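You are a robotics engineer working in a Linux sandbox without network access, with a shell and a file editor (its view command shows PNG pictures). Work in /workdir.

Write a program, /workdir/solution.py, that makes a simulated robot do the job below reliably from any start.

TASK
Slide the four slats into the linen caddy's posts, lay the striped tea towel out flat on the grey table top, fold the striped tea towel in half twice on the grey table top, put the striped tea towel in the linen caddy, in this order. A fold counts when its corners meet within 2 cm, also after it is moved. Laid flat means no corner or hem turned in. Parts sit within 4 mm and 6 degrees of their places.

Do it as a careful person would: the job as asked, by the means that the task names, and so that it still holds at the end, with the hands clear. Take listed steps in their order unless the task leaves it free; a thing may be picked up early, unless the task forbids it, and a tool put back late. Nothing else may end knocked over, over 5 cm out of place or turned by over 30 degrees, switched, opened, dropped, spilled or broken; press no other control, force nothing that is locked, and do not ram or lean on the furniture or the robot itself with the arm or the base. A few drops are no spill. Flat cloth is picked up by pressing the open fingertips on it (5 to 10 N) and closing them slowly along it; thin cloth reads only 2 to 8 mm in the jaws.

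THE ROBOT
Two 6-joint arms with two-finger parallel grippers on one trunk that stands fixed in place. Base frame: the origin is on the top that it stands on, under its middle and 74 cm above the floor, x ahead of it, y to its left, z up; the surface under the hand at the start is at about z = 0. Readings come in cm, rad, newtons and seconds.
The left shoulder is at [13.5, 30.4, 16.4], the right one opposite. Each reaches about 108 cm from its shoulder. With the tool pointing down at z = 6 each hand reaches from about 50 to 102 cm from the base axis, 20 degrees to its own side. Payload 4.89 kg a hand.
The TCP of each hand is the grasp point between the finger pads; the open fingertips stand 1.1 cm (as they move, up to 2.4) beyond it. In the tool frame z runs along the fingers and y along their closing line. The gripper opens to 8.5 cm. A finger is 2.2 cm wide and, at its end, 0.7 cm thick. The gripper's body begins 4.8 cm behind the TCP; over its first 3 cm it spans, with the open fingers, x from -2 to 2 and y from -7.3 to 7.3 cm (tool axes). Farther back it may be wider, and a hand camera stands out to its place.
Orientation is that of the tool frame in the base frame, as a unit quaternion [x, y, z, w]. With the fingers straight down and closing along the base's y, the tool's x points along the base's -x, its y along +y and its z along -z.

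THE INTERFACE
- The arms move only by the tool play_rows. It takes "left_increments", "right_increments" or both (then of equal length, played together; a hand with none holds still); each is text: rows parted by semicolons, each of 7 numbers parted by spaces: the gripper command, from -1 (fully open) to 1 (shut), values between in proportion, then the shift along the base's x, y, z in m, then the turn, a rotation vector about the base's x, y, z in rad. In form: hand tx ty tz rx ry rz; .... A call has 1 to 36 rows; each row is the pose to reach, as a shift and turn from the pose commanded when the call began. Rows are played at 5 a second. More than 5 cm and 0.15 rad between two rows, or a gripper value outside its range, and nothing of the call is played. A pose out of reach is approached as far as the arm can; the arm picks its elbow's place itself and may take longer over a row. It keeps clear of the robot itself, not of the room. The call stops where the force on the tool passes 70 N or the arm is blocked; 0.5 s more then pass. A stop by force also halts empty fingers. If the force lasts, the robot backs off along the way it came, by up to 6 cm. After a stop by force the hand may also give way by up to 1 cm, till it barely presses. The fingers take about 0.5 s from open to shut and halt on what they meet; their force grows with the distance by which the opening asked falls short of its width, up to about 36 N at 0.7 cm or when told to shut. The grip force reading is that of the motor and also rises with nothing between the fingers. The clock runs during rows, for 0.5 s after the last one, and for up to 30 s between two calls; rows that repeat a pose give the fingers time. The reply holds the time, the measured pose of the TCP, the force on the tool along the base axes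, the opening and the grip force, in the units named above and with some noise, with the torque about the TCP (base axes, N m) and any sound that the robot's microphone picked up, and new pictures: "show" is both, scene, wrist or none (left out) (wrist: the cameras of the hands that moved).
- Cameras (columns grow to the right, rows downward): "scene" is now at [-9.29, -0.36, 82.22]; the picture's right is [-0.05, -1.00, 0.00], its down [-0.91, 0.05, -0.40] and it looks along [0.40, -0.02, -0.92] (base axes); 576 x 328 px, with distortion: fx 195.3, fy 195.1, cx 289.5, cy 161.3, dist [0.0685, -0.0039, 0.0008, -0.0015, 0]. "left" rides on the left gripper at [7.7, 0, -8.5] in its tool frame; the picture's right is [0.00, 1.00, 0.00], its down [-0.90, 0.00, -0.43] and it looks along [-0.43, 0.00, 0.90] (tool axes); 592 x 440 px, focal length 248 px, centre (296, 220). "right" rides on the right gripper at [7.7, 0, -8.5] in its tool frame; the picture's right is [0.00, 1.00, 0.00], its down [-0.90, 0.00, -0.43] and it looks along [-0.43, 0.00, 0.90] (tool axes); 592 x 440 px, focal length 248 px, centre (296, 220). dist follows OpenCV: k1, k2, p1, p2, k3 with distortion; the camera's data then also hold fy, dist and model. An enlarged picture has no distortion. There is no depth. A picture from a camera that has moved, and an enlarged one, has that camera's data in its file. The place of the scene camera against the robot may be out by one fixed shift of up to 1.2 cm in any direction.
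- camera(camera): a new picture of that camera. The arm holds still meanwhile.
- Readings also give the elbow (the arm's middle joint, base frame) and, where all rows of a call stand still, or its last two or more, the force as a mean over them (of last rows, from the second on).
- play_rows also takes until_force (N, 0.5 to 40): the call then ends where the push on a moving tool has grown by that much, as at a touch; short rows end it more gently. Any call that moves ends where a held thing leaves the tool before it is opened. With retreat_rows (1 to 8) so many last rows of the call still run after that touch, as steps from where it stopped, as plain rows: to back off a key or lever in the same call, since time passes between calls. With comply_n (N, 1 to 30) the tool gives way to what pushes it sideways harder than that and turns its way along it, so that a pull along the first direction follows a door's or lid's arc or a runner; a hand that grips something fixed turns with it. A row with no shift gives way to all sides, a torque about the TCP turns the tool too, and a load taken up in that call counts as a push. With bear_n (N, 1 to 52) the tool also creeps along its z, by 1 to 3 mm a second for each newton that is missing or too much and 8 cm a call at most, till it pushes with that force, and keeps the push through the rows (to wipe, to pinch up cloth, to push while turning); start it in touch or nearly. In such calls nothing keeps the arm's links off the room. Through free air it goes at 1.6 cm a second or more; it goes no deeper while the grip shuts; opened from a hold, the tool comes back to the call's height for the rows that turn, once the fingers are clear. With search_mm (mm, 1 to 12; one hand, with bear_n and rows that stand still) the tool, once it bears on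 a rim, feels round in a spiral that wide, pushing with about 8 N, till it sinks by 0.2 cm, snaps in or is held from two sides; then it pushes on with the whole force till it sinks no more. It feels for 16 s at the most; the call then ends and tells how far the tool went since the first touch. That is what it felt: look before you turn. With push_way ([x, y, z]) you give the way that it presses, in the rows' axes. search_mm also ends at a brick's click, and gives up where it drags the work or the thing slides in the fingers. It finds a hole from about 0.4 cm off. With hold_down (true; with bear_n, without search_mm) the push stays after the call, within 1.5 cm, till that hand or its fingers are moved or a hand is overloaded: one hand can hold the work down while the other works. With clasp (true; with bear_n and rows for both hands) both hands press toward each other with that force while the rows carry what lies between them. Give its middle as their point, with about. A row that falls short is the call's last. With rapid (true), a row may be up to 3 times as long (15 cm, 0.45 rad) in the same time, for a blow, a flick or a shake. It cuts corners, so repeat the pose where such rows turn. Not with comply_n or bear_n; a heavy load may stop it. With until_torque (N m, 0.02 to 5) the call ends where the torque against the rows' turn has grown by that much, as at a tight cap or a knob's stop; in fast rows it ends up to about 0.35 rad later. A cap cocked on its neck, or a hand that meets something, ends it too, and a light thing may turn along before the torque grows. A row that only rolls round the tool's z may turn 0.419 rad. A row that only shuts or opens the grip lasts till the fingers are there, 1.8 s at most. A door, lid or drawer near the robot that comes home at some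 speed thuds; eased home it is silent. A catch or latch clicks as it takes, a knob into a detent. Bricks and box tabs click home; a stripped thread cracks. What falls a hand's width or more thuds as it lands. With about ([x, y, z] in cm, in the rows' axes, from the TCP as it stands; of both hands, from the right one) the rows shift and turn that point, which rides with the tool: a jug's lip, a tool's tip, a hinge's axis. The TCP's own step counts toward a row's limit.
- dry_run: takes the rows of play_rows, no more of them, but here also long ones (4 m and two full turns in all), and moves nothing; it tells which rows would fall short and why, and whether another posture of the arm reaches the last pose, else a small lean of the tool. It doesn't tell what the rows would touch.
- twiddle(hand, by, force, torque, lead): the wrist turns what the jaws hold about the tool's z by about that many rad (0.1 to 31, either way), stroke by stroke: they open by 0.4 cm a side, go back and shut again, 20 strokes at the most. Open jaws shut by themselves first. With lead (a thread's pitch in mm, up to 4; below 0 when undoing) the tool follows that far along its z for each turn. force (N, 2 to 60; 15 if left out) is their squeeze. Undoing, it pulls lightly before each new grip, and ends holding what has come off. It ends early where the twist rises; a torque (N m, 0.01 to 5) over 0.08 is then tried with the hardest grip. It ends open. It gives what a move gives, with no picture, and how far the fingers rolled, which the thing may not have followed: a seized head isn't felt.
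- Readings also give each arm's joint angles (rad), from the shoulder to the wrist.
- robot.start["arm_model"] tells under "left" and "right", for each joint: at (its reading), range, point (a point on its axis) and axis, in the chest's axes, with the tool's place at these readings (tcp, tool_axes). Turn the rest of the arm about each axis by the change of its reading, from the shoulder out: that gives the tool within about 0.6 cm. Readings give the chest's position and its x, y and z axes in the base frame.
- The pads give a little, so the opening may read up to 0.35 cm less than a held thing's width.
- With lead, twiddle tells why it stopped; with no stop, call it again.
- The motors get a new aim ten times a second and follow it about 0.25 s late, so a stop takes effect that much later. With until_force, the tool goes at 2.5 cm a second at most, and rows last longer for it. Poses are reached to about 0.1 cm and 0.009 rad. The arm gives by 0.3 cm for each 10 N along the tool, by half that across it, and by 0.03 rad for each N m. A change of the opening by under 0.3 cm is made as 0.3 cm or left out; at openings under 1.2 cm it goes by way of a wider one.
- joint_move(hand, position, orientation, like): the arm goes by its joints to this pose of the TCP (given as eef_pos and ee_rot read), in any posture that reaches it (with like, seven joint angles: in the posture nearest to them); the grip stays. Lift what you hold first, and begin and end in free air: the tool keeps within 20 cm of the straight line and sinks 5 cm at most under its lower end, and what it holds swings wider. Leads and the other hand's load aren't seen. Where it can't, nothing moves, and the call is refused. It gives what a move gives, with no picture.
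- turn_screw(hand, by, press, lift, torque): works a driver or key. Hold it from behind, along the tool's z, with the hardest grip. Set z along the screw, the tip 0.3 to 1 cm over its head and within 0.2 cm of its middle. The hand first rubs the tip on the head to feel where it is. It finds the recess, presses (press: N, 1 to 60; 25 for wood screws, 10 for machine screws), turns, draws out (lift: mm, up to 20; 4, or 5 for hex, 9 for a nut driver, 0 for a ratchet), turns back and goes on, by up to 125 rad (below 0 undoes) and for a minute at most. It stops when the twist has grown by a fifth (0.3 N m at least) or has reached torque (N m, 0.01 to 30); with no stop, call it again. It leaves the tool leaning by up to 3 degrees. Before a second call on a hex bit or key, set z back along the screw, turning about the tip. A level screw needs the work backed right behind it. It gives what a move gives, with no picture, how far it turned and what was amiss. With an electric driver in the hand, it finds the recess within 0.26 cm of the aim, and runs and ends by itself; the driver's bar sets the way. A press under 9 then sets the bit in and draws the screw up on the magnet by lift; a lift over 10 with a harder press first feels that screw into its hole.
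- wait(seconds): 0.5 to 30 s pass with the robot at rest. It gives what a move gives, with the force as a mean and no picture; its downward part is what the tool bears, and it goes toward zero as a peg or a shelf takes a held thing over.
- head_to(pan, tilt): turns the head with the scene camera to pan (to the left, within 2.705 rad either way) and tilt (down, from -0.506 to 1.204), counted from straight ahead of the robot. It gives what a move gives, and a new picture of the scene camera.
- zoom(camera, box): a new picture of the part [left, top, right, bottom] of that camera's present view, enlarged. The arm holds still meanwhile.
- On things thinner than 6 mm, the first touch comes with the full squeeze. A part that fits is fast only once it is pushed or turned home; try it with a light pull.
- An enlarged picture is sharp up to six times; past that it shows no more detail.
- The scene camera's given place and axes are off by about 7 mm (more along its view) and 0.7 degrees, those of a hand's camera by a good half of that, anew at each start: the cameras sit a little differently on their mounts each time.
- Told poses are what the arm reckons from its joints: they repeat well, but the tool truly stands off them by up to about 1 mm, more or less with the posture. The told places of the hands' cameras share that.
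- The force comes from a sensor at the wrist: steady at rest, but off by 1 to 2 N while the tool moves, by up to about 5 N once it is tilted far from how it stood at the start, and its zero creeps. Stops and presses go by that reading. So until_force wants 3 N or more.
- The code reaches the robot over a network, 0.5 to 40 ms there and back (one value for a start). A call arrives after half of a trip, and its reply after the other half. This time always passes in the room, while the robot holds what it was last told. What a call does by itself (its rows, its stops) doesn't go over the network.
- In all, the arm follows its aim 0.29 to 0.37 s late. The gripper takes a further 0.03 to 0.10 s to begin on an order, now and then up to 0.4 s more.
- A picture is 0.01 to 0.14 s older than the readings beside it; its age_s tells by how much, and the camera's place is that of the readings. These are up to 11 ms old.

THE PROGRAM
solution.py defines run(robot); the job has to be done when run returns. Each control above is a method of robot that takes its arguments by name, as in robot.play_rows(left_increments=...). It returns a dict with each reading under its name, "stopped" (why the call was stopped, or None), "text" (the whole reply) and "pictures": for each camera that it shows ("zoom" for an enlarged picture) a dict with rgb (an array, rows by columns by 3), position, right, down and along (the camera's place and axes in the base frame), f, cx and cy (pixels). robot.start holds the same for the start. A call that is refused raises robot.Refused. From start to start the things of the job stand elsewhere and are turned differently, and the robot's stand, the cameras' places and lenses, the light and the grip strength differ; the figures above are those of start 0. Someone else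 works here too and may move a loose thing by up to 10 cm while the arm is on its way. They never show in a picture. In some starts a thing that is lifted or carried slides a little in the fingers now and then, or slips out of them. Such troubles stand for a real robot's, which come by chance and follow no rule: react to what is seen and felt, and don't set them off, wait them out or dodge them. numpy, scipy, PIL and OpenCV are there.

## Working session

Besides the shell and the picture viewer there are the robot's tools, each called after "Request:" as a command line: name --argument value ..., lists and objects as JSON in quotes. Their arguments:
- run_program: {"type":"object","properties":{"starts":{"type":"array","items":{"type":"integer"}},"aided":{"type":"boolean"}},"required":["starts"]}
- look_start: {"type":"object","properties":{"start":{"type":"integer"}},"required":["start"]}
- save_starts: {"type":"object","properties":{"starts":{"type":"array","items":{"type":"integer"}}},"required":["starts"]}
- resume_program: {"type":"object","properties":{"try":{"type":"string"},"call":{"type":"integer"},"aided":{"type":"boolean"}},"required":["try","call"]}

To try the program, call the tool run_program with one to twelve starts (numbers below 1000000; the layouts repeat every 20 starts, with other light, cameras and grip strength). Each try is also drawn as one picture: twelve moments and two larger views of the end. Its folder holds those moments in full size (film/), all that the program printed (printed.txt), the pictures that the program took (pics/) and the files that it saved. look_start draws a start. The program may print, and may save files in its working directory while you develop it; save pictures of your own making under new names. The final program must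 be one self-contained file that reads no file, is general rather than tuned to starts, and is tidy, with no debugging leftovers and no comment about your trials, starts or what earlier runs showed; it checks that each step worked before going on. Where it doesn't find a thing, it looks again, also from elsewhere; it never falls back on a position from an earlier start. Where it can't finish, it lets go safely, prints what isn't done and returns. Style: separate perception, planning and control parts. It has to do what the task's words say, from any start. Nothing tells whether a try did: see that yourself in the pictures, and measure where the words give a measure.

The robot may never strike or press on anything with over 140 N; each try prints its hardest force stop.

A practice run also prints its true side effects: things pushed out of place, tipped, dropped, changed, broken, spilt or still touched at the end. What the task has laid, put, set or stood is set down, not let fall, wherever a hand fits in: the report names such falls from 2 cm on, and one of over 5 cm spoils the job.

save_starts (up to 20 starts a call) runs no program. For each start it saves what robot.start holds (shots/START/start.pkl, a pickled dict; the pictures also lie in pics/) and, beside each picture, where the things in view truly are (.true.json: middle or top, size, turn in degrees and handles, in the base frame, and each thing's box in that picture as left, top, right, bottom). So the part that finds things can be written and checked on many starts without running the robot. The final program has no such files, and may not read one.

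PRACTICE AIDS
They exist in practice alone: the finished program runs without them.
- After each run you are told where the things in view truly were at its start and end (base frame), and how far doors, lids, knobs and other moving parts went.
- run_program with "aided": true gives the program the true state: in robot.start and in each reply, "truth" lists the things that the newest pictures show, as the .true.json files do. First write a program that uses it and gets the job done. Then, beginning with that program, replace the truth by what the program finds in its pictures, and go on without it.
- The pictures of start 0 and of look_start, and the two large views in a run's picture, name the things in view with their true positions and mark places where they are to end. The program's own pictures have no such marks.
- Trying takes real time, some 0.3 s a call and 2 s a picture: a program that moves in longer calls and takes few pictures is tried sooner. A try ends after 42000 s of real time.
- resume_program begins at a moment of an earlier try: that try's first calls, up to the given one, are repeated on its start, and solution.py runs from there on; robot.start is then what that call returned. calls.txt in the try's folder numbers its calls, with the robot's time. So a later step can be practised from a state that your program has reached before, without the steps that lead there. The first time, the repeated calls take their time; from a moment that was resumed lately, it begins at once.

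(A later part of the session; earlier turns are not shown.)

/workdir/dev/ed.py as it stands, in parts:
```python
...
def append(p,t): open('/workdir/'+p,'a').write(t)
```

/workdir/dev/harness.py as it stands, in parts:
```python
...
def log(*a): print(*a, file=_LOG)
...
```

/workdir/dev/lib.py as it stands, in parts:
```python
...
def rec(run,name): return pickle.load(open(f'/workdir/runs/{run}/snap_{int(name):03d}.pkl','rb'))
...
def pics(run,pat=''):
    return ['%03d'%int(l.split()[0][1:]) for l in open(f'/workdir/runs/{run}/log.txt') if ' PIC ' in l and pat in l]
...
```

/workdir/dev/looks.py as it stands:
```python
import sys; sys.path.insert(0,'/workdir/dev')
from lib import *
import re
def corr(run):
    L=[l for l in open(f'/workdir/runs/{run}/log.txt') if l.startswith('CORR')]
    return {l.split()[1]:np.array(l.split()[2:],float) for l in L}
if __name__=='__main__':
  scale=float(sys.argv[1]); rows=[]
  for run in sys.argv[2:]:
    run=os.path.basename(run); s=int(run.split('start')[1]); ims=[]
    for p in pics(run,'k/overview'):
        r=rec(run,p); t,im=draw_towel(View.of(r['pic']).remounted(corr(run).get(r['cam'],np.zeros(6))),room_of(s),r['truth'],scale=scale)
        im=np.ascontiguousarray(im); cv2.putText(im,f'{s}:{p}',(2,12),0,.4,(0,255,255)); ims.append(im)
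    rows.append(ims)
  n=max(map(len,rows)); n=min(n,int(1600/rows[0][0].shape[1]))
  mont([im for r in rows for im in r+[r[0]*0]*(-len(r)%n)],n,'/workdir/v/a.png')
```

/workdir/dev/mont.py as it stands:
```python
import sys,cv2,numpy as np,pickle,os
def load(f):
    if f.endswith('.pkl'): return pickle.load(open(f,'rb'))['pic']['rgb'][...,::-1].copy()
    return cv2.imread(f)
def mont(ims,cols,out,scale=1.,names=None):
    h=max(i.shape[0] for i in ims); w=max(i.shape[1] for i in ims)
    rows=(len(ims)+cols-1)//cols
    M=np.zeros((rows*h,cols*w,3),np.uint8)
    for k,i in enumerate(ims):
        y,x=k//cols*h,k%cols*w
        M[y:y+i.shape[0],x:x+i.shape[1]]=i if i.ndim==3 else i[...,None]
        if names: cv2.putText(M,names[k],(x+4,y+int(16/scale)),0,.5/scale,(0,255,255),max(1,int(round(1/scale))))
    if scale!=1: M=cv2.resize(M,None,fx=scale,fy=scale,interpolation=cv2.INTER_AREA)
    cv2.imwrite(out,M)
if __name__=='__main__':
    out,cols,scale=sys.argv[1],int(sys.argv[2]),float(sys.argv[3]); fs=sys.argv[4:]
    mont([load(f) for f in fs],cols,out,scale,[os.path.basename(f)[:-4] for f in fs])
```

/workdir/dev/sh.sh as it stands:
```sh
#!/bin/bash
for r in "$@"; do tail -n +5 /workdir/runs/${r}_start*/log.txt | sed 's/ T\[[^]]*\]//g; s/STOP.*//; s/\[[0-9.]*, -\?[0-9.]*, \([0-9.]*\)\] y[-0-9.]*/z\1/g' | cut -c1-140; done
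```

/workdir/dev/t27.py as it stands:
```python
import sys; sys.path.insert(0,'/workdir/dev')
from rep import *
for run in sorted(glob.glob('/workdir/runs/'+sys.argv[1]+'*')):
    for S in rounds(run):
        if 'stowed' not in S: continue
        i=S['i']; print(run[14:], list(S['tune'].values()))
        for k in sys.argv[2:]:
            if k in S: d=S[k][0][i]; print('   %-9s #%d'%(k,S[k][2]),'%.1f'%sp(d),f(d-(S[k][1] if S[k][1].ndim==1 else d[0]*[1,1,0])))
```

```bash
cd /workdir && for s in 122 125 130; do echo == $s; grep -B12 "SETBACK the towel has not slid" runs/069_start$s/log.txt | sed 's/ T\[[^]]*\]//g' | cut -c1-230; done; python3 dev/t27.py 069 fold1 | head; python3 dev/looks.py 0.42 runs/069_start109 runs/069_start131
```

```text
== 122
#390 t=890.0 e/look/look/overview/glance/travel/move/complete | l [48.07, 53.93, 30.0] y0.1 F[0.1, -0.8, -0.1] op8.53 | r [45.18, -33.25, 44.55] y-0.3 F[0.4, 0.9, 0.6] op8.53 
#391 t=891.1 o/fold_lengthwise/look/look/overview/glance/rest | l [48.1, 53.92, 30.01] y0.1 F[0.2, -0.6, -0.1] op8.53 | r [45.18, -33.26, 44.53] y-0.2 F[0.3, 0.8, 0.6] op8.53 
#392 PIC right o/fold_lengthwise/look/look/overview/glance/look ([[64.0, -57.9, 0.1], [62.6, -57.8, 2.1], [63.6, -14.1, 1.2], [61.6, -12.7, 0.2]], 0.53, 2.1)
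TOWEL  area 0.53 size [16.73 45.72 14.11 46.85] uneven 1.1 oblong [[47.5, -12.0], [64.2, -13.4], [63.7, -59.1], [49.5, -58.8]] [([63.5, -59.0], 0.89), ([64.3, -13.7], 0.32)]
STAGE fold1 392
#393 t=895.8 go/fold_across/slide/travel/move/complete | r [56.5, -53.69, 3.94] y90.8 F[-0.5, 0.7, 0.3] op7.51 
#394 t=898.3 go/fold_across/slide/touch/push | r [56.51, -53.71, 1.68] y90.8 F[-0.2, 1.0, 1.6] op7.55 STOP stopped in row 10 (right hand): the force on the tool changed by as much as was asked; the
#395 t=901.2 go/fold_across/slide | r [48.79, -67.36, 1.66] y89.8 F[0.4, 2.4, 5.2] op7.55 
#396 t=905.6 s/look/look/overview/glance/travel/move/complete | l [48.1, 53.92, 30.01] y0.1 F[0.2, -0.6, 0.2] op8.53 | r [45.07, -33.28, 44.39] y0.0 F[0.0, 0.7, 0.5] op8.53 
#397 t=906.6 go/fold_across/look/look/overview/glance/rest | l [48.1, 53.92, 30.01] y0.1 F[0.4, -0.7, -0.3] op8.53 | r [45.07, -33.28, 44.39] y0.0 F[-0.2, 0.6, 0.1] op8.53 
#398 PIC right go/fold_across/look/look/overview/glance/look ([[56.3, -71.8, 0.1], [54.9, -71.8, 1.9], [58.7, -28.4, 1.1], [56.8, -26.8, 0.2]], 0.52, 1.9)
TOWEL  area 0.51 size [16.74 42.2  15.42 45.11] uneven 0.9 oblong [[42.9, -25.0], [59.3, -27.9], [56.6, -70.1], [41.2, -70.1]] [([56.5, -69.9], 1.0), ([59.2, -28.0], 0.47)]
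SETBACK the towel has not slid along with the fingers
== 125
#339 t=770.9 e/look/look/overview/glance/travel/move/complete | l [48.11, 53.69, 30.01] y1.9 F[0.6, -0.9, 0.9] op8.51 | r [44.97, -33.36, 44.52] y-0.6 F[-0.5, -0.4, -0.4] op8.51 
#340 t=771.9 o/fold_lengthwise/look/look/overview/glance/rest | l [48.13, 53.68, 30.01] y1.9 F[0.6, -0.9, 0.9] op8.51 | r [44.98, -33.38, 44.51] y-0.6 F[-0.3, -0.5, -0.4] op8.51 
#341 PIC right o/fold_lengthwise/look/look/overview/glance/look ([[62.5, -57.1, 0.5], [62.6, -56.7, 0.1], [61.2, -11.1, 0.1], [61.5, -12.8, 1.2]], 0.52, 1.7)
TOWEL  area 0.53 size [14.4  46.49 15.43 47.15] uneven 1.3 oblong [[46.9, -10.0], [61.3, -11.0], [62.8, -57.4], [47.4, -57.2]] [([62.7, -57.3], 1.02), ([61.2, -11.1], 0.79)]
STAGE fold1 341
#342 t=776.7 go/fold_across/slide/travel/move/complete | r [54.91, -51.87, 3.88] y90.5 F[-0.3, -0.3, 0.1] op7.52 
#343 t=779.3 go/fold_across/slide/touch/push | r [54.96, -51.87, 1.71] y90.5 F[-1.3, -0.1, 2.2] op7.57 STOP stopped in row 10 (right hand): the force on the tool changed by as much as was asked; the
#344 t=782.4 go/fold_across/slide | r [47.85, -67.53, 1.68] y89.5 F[0.1, 1.3, 3.2] op7.57 
#345 t=786.9 s/look/look/overview/glance/travel/move/complete | l [48.13, 53.68, 30.01] y1.9 F[0.7, -0.8, 0.6] op8.51 | r [45.07, -33.51, 44.4] y-0.2 F[-0.8, -0.3, -0.3] op8.51 
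#346 t=787.9 go/fold_across/look/look/overview/glance/rest | l [48.13, 53.68, 30.01] y1.9 F[0.6, -0.9, 0.8] op8.51 | r [45.08, -33.52, 44.4] y-0.1 F[-0.5, -0.2, -0.3] op8.51 
#347 PIC right go/fold_across/look/look/overview/glance/look ([[54.6, -73.3, 0.3], [55.0, -72.7, -0.6], [60.6, -27.5, 0.1], [60.6, -29.2, 1.2]], 0.52, 1.6)
TOWEL  area 0.50 size [14.68 43.03 15.94 46.14] uneven 1.0 oblong [[46.5, -24.6], [60.8, -27.6], [55.6, -70.3], [39.7, -70.2]] [([55.7, -70.0], 1.06), ([60.6, -27.5], 0.81)]
SETBACK the towel has not slid along with the fingers
== 130
#376 t=869.7 e/look/look/overview/glance/travel/move/complete | l [48.36, 53.65, 30.04] y1.5 F[0.2, -0.3, 0.3] op8.53 | r [44.85, -33.74, 44.54] y-1.1 F[-0.2, -0.6, -0.2] op8.48 
#377 t=870.7 o/fold_lengthwise/look/look/overview/glance/rest | l [48.38, 53.63, 30.03] y1.4 F[0.2, -0.3, -0.2] op8.53 | r [44.87, -33.76, 44.52] y-1.1 F[-0.5, -0.7, -0.4] op8.48 
#378 PIC right o/fold_lengthwise/look/look/overview/glance/look ([[64.1, -58.6, 0.8], [61.7, -58.7, 0.4], [63.7, -13.3, 0.1], [64.8, -13.4, 0.7]], 0.53, 1.7)
TOWEL  area 0.53 size [15.14 45.81 16.32 47.23] uneven 0.5 oblong [[50.2, -11.0], [65.2, -13.2], [64.4, -59.0], [48.1, -58.2]] [([64.3, -58.9], 0.63), ([64.9, -13.1], 1.02)]
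STAGE fold1 378
#379 t=875.3 go/fold_across/slide/travel/move/complete | r [56.25, -53.53, 3.89] y86.8 F[-0.8, 0.6, 0.9] op7.48 
#380 t=877.8 go/fold_across/slide/touch/push | r [56.26, -53.55, 1.75] y86.8 F[-0.7, 0.9, 2.0] op7.52 STOP stopped in row 10 (right hand): the force on the tool changed by as much as was asked; the
#381 t=880.8 go/fold_across/slide | r [47.28, -68.04, 1.71] y88.5 F[0.5, 0.5, 2.8] op7.52 
#382 t=885.5 s/look/look/overview/glance/travel/move/complete | l [48.38, 53.63, 30.04] y1.4 F[0.3, 0.0, 0.1] op8.53 | r [45.05, -33.5, 44.49] y0.2 F[-0.1, -0.2, -0.5] op8.53 
#383 t=886.5 go/fold_across/look/look/overview/glance/rest | l [48.38, 53.63, 30.04] y1.4 F[0.1, -0.1, 0.0] op8.53 | r [45.05, -33.51, 44.5] y0.2 F[-0.4, -0.2, -0.5] op8.53 
#384 PIC right go/fold_across/look/look/overview/glance/look ([[52.6, -74.6, -0.8], [52.6, -73.5, -0.7], [60.8, -29.6, 0.1], [61.9, -30.1, 0.6]], 0.51, 1.7)
TOWEL  area 0.49 size [15.17 41.19 16.2  45.9 ] uneven 0.6 oblong [[47.6, -25.4], [62.1, -30.0], [54.5, -70.5], [38.3, -70.4]] [([54.4, -70.3], 1.05), ([61.9, -30.1], 1.01)]
SETBACK the towel has not slid along with the fingers
```

View /workdir/v/a.png

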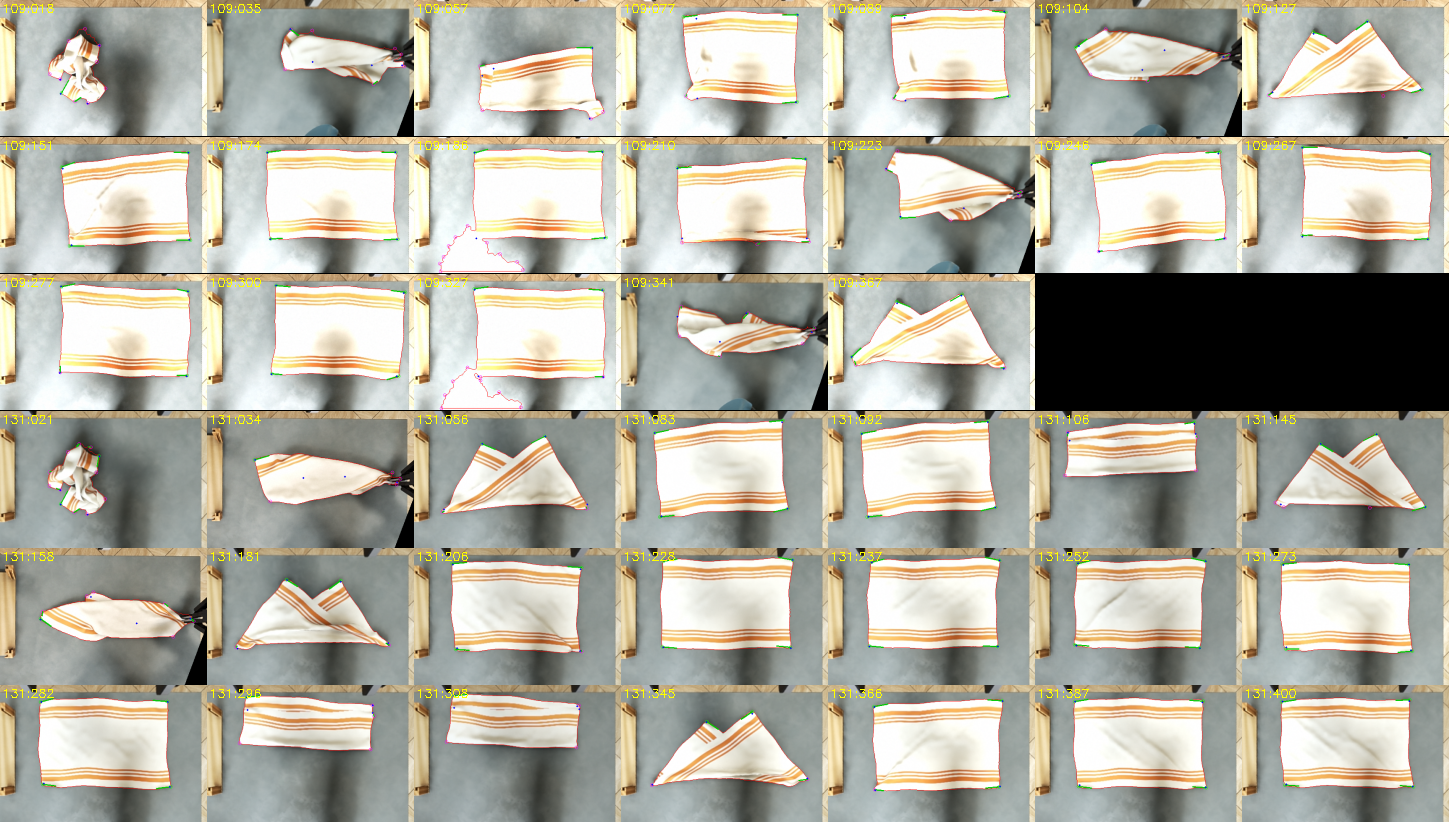

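```bash
cd /workdir && cat dev/looks.py dev/t24.py | head -60; grep "TOWEL" runs/069_start109/log.txt | sed 's/oblong.*\]\] //' | cut -c1-220; cat > dev/t38.py <<'EOF'
import sys; sys.path.insert(0,'/workdir/dev')
from looks import *
ims=[]
for b,n in (('069_start109',186),('069_start109',89),('069_start127',111)):
    r=rec(b,n); im=r['pic']['rgb']; print(im.shape, im.mean()); ims.append(cv2.resize(im[...,::-1],(500,380),interpolation=cv2.INTER_AREA))
mont(ims,3,'/workdir/v/a.png',1,['a','b','c'])
EOF
python3 dev/t38.py
```

```text
import sys; sys.path.insert(0,'/workdir/dev')
from lib import *
import re
def corr(run):
    L=[l for l in open(f'/workdir/runs/{run}/log.txt') if l.startswith('CORR')]
    return {l.split()[1]:np.array(l.split()[2:],float) for l in L}
if __name__=='__main__':
  scale=float(sys.argv[1]); rows=[]
  for run in sys.argv[2:]:
    run=os.path.basename(run); s=int(run.split('start')[1]); ims=[]
    for p in pics(run,'k/overview'):
        r=rec(run,p); t,im=draw_towel(View.of(r['pic']).remounted(corr(run).get(r['cam'],np.zeros(6))),room_of(s),r['truth'],scale=scale)
        im=np.ascontiguousarray(im); cv2.putText(im,f'{s}:{p}',(2,12),0,.4,(0,255,255)); ims.append(im)
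    rows.append(ims)
  n=max(map(len,rows)); n=min(n,int(1600/rows[0][0].shape[1]))
  mont([im for r in rows for im in r+[r[0]*0]*(-len(r)%n)],n,'/workdir/v/a.png')
import sys; sys.path.insert(0,'/workdir/dev')
from lib import *
ims=[];names=[]
for a in sys.argv[1:]:
    run,p=a.split(':'); r=rec(run,p); v=View.of(r['pic'])
    c=np.array([t['own_corners'] for t in r['truth'] if 'own_corners' in t][0])
    for k in range(4):
        q=v.pixels(c[k]+3*unit(c.mean(0)-c[k])); h=int(7*v.focal/distance(v.camera.place,c[k]))
        im=cv2.getRectSubPix(np.ascontiguousarray(v.rgb[...,::-1]),(2*h,2*h),tuple(map(float,q)))
        ims.append(cv2.resize(im,(190,190),interpolation=cv2.INTER_CUBIC)); names.append('%s:%s z%.1f'%(run.split('start')[1],p,c[k,2]))
mont(ims,8,'/workdir/v/a.png',1,names)
TOWEL  area 0.22 size [19.85 22.64  8.61 18.45] uneven 4.2 [([31.0, -20.6], 1.05)]
TOWEL  area 0.35 size [14.41 40.46  4.95 42.55] uneven 5.8 [([34.3, -58.0], 0.33), ([53.6, -28.6], 0.67)]
TOWEL  area 0.58 size [15.74 40.73 23.64 43.29] uneven 2.1 [([47.3, -62.0], 1.07)]
TOWEL  area 0.87 size [29.06 40.86 31.28 39.67] uneven 2.6 [([28.0, -61.5], 1.04), ([59.1, -61.5], 1.06), ([58.3, -20.9], 1.0)]
TOWEL  area 0.89 size [29.65 40.91 30.41 41.13] uneven 2.1 [([30.2, -63.2], 1.06), ([60.0, -62.0], 0.95), ([58.7, -21.4], 1.07)]
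TOWEL  area 0.48 size [11.27 54.47  1.78 49.47] uneven 6.5 [([47.3, -13.0], 1.02)]
TOWEL  area 0.60 size [27.6  21.12 30.56 54.44] uneven 5.6 [([32.3, -63.0], 0.81), ([56.7, -43.4], 1.01), ([53.0, -24.1], 0.99), ([30.5, -8.2], 0.35)]
TOWEL  area 0.96 size [28.46 45.83 31.23 43.61] uneven 1.3 [([27.6, -66.5], 0.99), ([58.8, -65.9], 1.03), ([53.6, -20.6], 0.97), ([25.5, -23.4], 1.05)]
TOWEL  area 1.02 size [31.03 45.96 31.26 45.94] uneven 1.4 [([27.9, -66.8], 0.98), ([58.9, -65.9], 0.97), ([58.9, -20.2], 0.94), ([28.0, -21.2], 0.85)]
TOWEL  area 1.19 size [44.13 45.73 30.96 60.55] uneven 8.4 [([28.4, -67.1], 1.01), ([59.1, -65.8], 0.98), ([58.8, -20.3], 0.94)]
TOWEL  area 0.91 size [27.08 46.16 29.86 45.53] uneven 1.3 [([26.9, -65.8], 0.52), ([56.5, -64.6], 1.01), ([53.4, -18.7], 0.99)]
TOWEL  area 0.53 size [23.54 47.53  1.89 43.11] uneven 5.2 [([52.7, -19.5], 0.46), ([35.6, -24.7], 1.03)]
TOWEL  area 1.02 size [31.65 46.35 30.95 45.79] uneven 1.5 [([28.2, -66.4], 0.69), ([59.0, -64.6], 1.02), ([54.9, -18.7], 1.04)]
TOWEL  area 1.02 size [31.74 45.78 30.56 45.06] uneven 1.1 [([28.0, -65.1], 1.01), ([58.0, -65.8], 0.93), ([60.7, -20.2], 0.99), ([29.1, -20.1], 0.73)]
TOWEL  area 1.01 size [30.67 45.39 30.14 45.58] uneven 1.2 [([28.2, -65.3], 0.7), ([58.1, -65.7], 0.75), ([59.8, -20.5], 0.99), ([29.2, -20.2], 0.43)]
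TOWEL  area 1.02 size [31.78 46.22 30.7  45.35] uneven 1.0 [([27.9, -67.1], 0.89), ([57.9, -69.3], 1.0), ([60.4, -23.3], 0.99), ([28.8, -21.6], 0.57)]
TOWEL  area 1.17 size [44.4  46.08 31.03 59.07] uneven 9.3 [([27.7, -66.2], 0.59), ([58.5, -66.0], 0.97), ([59.1, -20.1], 1.0)]
TOWEL  area 0.36 size [10.75 48.55  6.78 44.47] uneven 6.4 [([50.3, -43.9], 0.49)]
TOWEL  area 0.60 size [26.59 24.64 30.17 53.7 ] uneven 5.5 [([57.1, -46.6], 0.98), ([54.6, -23.0], 1.05), ([34.7, -7.1], 0.92)]
(440, 592, 3) 215.89419405200655
(440, 592, 3) 203.94119446150697
(440, 592, 3) 145.08594773751022
```

View /workdir/v/a.png

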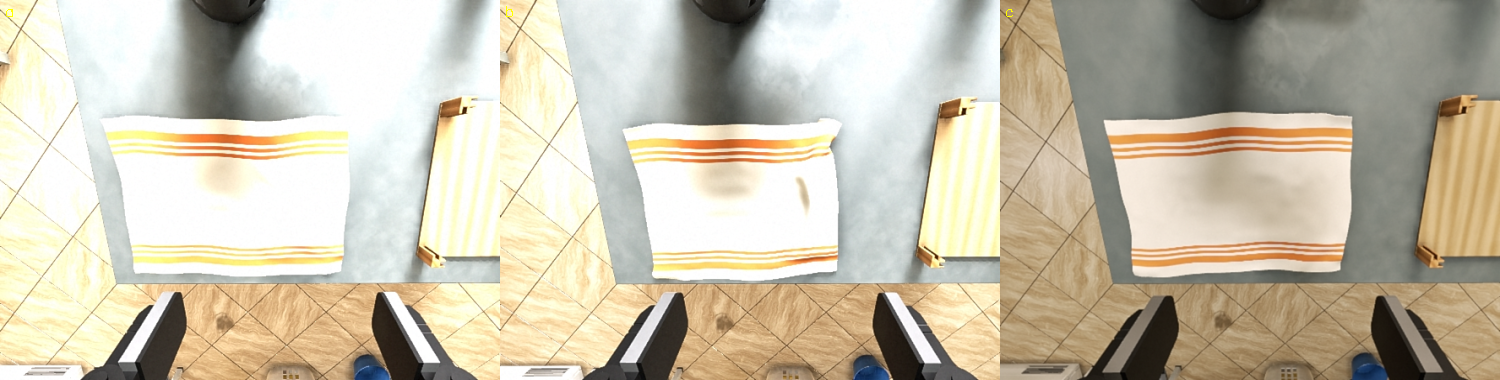

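```bash
cd /workdir && cat dev/lib.py | head -70; cat > dev/t39.py <<'EOF'
import sys; sys.path.insert(0,'/workdir/dev')
from looks import *
seen={}
for run in sorted(glob.glob('/workdir/runs/0[56]*')):
    b=os.path.basename(run); s=int(b.split('start')[1])
    P=pics(b,'k/overview')
    if len(P)<2: continue
    for p in P[:6]:
        r=rec(b,p)
        seen.setdefault(s,{}).setdefault(r['cam'],[]).append(int(r['pic']['rgb'].mean()))
for s,v in sorted(seen.items(),key=lambda kv:-np.mean(kv[1].get('right',[0]))): print(s,{k:(min(x),max(x)) for k,x in v.items()},end='; ')
EOF
python3 dev/t39.py | sed "s/'//g; s/right/r/g; s/left/l/g"
```

```text
import glob,pickle,json,sys,time,os
for _f in sorted(glob.glob('/workdir/src/*.py')): exec(compile(open(_f).read(),_f,'exec'),globals())
from mont import mont
np.set_printoptions(precision=3,suppress=True,linewidth=170)
def snap(run,name): return View.of(pickle.load(open(f'/workdir/runs/{run}/snap_{name}.pkl','rb'))['pic'])
def truth0(s): return json.load(open(f'/workdir/shots/{s%20}/pics/000_scene.true.json'))['things']
def drawm(m,pose,s=2):
    im=cv2.resize(m.view.rgb[...,::-1],None,fx=s,fy=s,interpolation=cv2.INTER_CUBIC); e=m.errors(pose)
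    for p,q,x in zip(m.view.pixels(pose.outward(m.points)),m.pixels,e):
        cv2.circle(im,tuple(np.round((p+.5)*s-.5).astype(int).tolist()),1,(255,0,0) if abs(x)<1 else (0,0,255),-1)
    return im
def rec(run,name): return pickle.load(open(f'/workdir/runs/{run}/snap_{int(name):03d}.pkl','rb'))
def tagged(run,tag):
    L=open(f'/workdir/runs/{run}/log.txt').read().split('\n')
    return ['%03d'%int(L[i-1].split()[0][1:]) for i,l in enumerate(L) if l.startswith(tag)]
def pics(run,pat=''):
    return ['%03d'%int(l.split()[0][1:]) for l in open(f'/workdir/runs/{run}/log.txt') if ' PIC ' in l and pat in l]
def u8(x,lo=0,hi=1): return np.clip((np.asarray(x,float)-lo)/(hi-lo)*255,0,255).astype(np.uint8)
def room_of(s):
    T=truth0(s); c=[t for t in T if t['name']=='linen caddy'][0]; tb=[t for t in T if 'table' in t['name']][0]
    return Room(tb['top'][0]+39.5,tb['top'][1]-59.45,caddy_body(Pose(at_height(c['centre']),spin(np.radians(c['yaw']-90)))))
def draw_towel(v,room,truth=None,box=((-46,3),(-2,72)),scale=1.):
    rgb,seen=v.from_above(TOWEL_MAP,CLOTH_TOP); im=rgb[...,::-1].astype(np.uint8).copy(); im[~seen]=0; t=Towel.on_table(v,room)
    px=lambda p: tuple(int(round(x)) for x in TOWEL_MAP.cells(p)[::-1])
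    if t:
        cv2.polylines(im,[np.array([px(p) for p in t.outline])],True,(0,0,255),1)
        for c in t.corners:
            cv2.circle(im,px(c.place),4,(0,255,0) if c.is_true else (255,0,255),1)
            if c.score>0: cv2.line(im,px(c.place),px(c.place+5*c.score*c.hem),(0,200,0),2)
    for th in truth or []:
        for c in th.get('own_corners',[]): cv2.circle(im,px(c),2,(255,0,0),-1)
    a=TOWEL_MAP.cells([room.far+box[0][0],room.right+box[1][0]]).astype(int).clip(0); b=TOWEL_MAP.cells([room.far+box[0][1],room.right+box[1][1]]).astype(int)
    im=im[a[0]:b[0],a[1]:b[1]][::-1,::-1]
    return t,cv2.resize(im,None,fx=scale,fy=scale,interpolation=cv2.INTER_AREA)
109 {scene: (135, 136), r: (180, 206), l: (146, 149)}; 120 {scene: (161, 161), r: (155, 183), l: (138, 156)}; 82 {scene: (154, 154), r: (153, 168), l: (137, 137)}; 101 {r: (153, 179), l: (126, 126)}; 130 {scene: (153, 153), r: (151, 176), l: (126, 151)}; 84 {scene: (151, 151), r: (149, 167), l: (147, 147)}; 123 {scene: (164, 164), r: (141, 168), l: (133, 134)}; 131 {scene: (150, 150), r: (144, 174), l: (137, 150)}; 86 {scene: (143, 143), r: (148, 161), l: (114, 127)}; 62 {scene: (171, 171), r: (136, 170), l: (128, 136)}; 69 {scene: (150, 150), r: (138, 160), l: (143, 143)}; 98 {r: (139, 167), l: (176, 176)}; 132 {scene: (153, 153), r: (133, 163), l: (146, 153)}; 89 {scene: (162, 162), r: (123, 171), l: (134, 134)}; 73 {scene: (142, 142), r: (148, 151), l: (138, 138)}; 117 {scene: (147, 147), r: (143, 153), l: (156, 156)}; 67 {scene: (161, 161), r: (135, 161), l: (157, 163)}; 63 {scene: (143, 143), r: (138, 167), l: (148, 148)}; 99 {r: (139, 153), l: (158, 158)}; 76 {scene: (134, 134), r: (138, 154), l: (132, 132)}; 108 {scene: (174, 174), r: (137, 161), l: (147, 147)}; 124 {scene: (148, 148), r: (128, 158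), l: (128, 141)}; 111 {scene: (137, 137), r: (133, 159), l: (142, 142)}; 64 {r: (136, 153), l: (173, 173)}; 118 {scene: (167, 167), r: (137, 150), l: (126, 126)}; 104 {r: (135, 148), l: (148, 148)}; 100 {r: (135, 150), l: (138, 138)}; 78 {scene: (146, 146), r: (136, 151), l: (151, 154)}; 66 {scene: (141, 141), r: (126, 153), l: (148, 154)}; 90 {scene: (174, 174), r: (129, 147), l: (154, 154)}; 115 {scene: (152, 152), r: (136, 140), l: (120, 130)}; 127 {scene: (139, 139), r: (119, 151), l: (120, 133)}; 48 {scene: (152, 152), r: (125, 148), l: (132, 132)}; 116 {scene: (147, 147), r: (122, 150), l: (119, 123)}; 96 {r: (129, 146), l: (122, 131)}; 92 {scene: (172, 172), r: (132, 142), l: (136, 136)}; 83 {scene: (140, 140), r: (129, 144), l: (126, 131)}; 114 {scene: (146, 146), r: (125, 147), l: (142, 142)}; 85 {scene: (145, 145), r: (120, 147), l: (131, 131)}; 2 {r: (133, 137)}; 74 {scene: (141, 141), r: (131, 140), l: (132, 132)}; 43 {scene: (144, 144), r: (121, 144), l: (121, 121)}; 125 {scene: (156, 156), r: (121, 147), l: (132, 138)}; 106 {r: (129, 141), l: (126, 126)}; 126 {scene: (138, 138), r: (118, 143), l: (119, 120)}; 80 {scene: (130, 130), r: (120, 141), l: (118, 118)}; 54 {scene: (150, 150), r: (130, 134), l: (146, 156)}; 87 {scene: (135, 135), r: (123, 138), l: (128, 128)}; 61 {scene: (143, 143), r: (120, 143), l: (124, 128)}; 110 {scene: (139, 139), r: (121, 140), l: (123, 123)}; 44 {scene: (115, 115), r: (121, 135), l: (134, 134)}; 113 {scene: (145, 145), r: (125, 132), l: (119, 119)}; 122 {scene: (162, 162), r: (115, 136), l: (125, 138)}; 71 {scene: (136, 136), r: (117, 149), l: (132, 148)}; 97 {r: (122, 134), l: (107, 107)}; 107 {r: (118, 136), l: (127, 127)}; 60 {r: (119, 135), l: (117, 117)}; 49 {scene: (155, 155), r: (117, 131), l: (132, 134)}; 103 {r: (124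, 127), l: (124, 131)}; 79 {scene: (153, 153), r: (120, 132), l: (126, 126)}; 65 {scene: (143, 143), r: (111, 136), l: (105, 110)}; 70 {scene: (140, 140), r: (109, 134), l: (108, 120)}; 1 {r: (121, 123)}; 88 {scene: (154, 154), r: (120, 122), l: (131, 131)}; 46 {scene: (149, 149), r: (109, 134), l: (138, 138)}; 68 {scene: (138, 138), r: (110, 129), l: (105, 124)}; 77 {scene: (138, 138), r: (110, 125), l: (121, 121)}; 72 {scene: (133, 133), r: (105, 129), l: (114, 129)}; 112 {scene: (126, 126), r: (110, 128), l: (120, 148)}; 81 {scene: (133, 133), r: (111, 120), l: (115, 115)}; 45 {scene: (132, 132), r: (100, 125), l: (112, 112)}; 119 {scene: (106, 106), r: (105, 116), l: (113, 113)}; 102 {r: (96, 118), l: (111, 111)}; 95 {scene: (150, 150), r: (105, 118), l: (130, 130)}; 94 {scene: (122, 122), r: (103, 119), l: (105, 105)}; 121 {scene: (108, 108), r: (87, 122), l: (114, 126)}; 47 {scene: (138, 138), r: (101, 112), l: (122, 122)}; 91 {scene: (131, 131), r: (91, 112), l: (107, 107)}; 75 {scene: (147, 147), r: (99, 99)}; 105 {r: (86, 105), l: (101, 113)}; 41 {scene: (163, 163)}; 52 {scene: (145, 145)}; 93 {scene: (147, 147)}; 
```

```bash
cd /workdir && cat > dev/t40.py <<'EOF'
import glob,re
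for run in sorted(glob.glob('/workdir/runs/06[2-9]*')):
    L=open(run+'/log.txt').read().split('\n')
    for i,l in enumerate(L):
        if 'gather/shift' in l and 'pinch' in l:
            ops=[float(x) for x in re.findall(r'op([\d.]+)',l)]
            if any(0.05<o<0.135 for o in ops):
                nxt=[m.strip()[:60] for m in L[i:i+45] if '> tighten' in m or 'SETBACK' in m][:1]
                print(run[14:],l.split()[0],ops,nxt)
EOF
python3 dev/t40.py
```

```text
065_start109 #308 [0.08, 0.24] ['> tighten 51.308 (0.1s)']
065_start109 #408 [0.12, 0.24] ['> tighten 42.561 (0.1s)']
065_start110 #368 [0.08] ['> tighten 42.473 (0.0s)']
065_start113 #498 [0.08] ['> tighten 51.425 (0.1s)']
065_start115 #152 [0.07] ['! tighten SETBACK the towel is not in the fingers']
065_start116 #342 [0.07, 0.24] []
065_start117 #152 [0.09] []
066_start66 #35 [0.07] ['! pinch SETBACK stopped in row 1 (left hand): the held thing']
066_start67 #39 [0.13] ['> tighten 47.734 (0.0s)']
067_start109 #392 [0.08] ['> tighten 49.977 (0.0s)']
067_start122 #334 [0.2, 0.07] ["! tighten SETBACK the towel doesn't come taut between the ha"]
067_start122 #384 [0.07] ['> tighten 50.206 (0.1s)']
067_start125 #175 [0.12] ['> tighten 49.850 (0.1s)']
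069_start122 #237 [0.24, 0.07] ["! tighten SETBACK the towel doesn't come taut between the ha"]
069_start122 #340 [0.0, 0.07] ['SETBACK the towel is not in the fingers']
069_start123 #167 [0.23, 0.07] ['> tighten 42.738 (0.0s)']
069_start126 #140 [0.08, 0.16] ['SETBACK the towel is not in the fingers']
069_start127 #119 [0.2, 0.09] ['> tighten 42.332 (0.0s)']
069_start130 #59 [0.08, 0.23] ['! tighten SETBACK the towel is not in the fingers']
069_start131 #63 [0.19, 0.09] ['> tighten 44.273 (0.0s)']
069_start132 #338 [0.12, 0.0] ['> tighten 54.000 (0.2s)']
```

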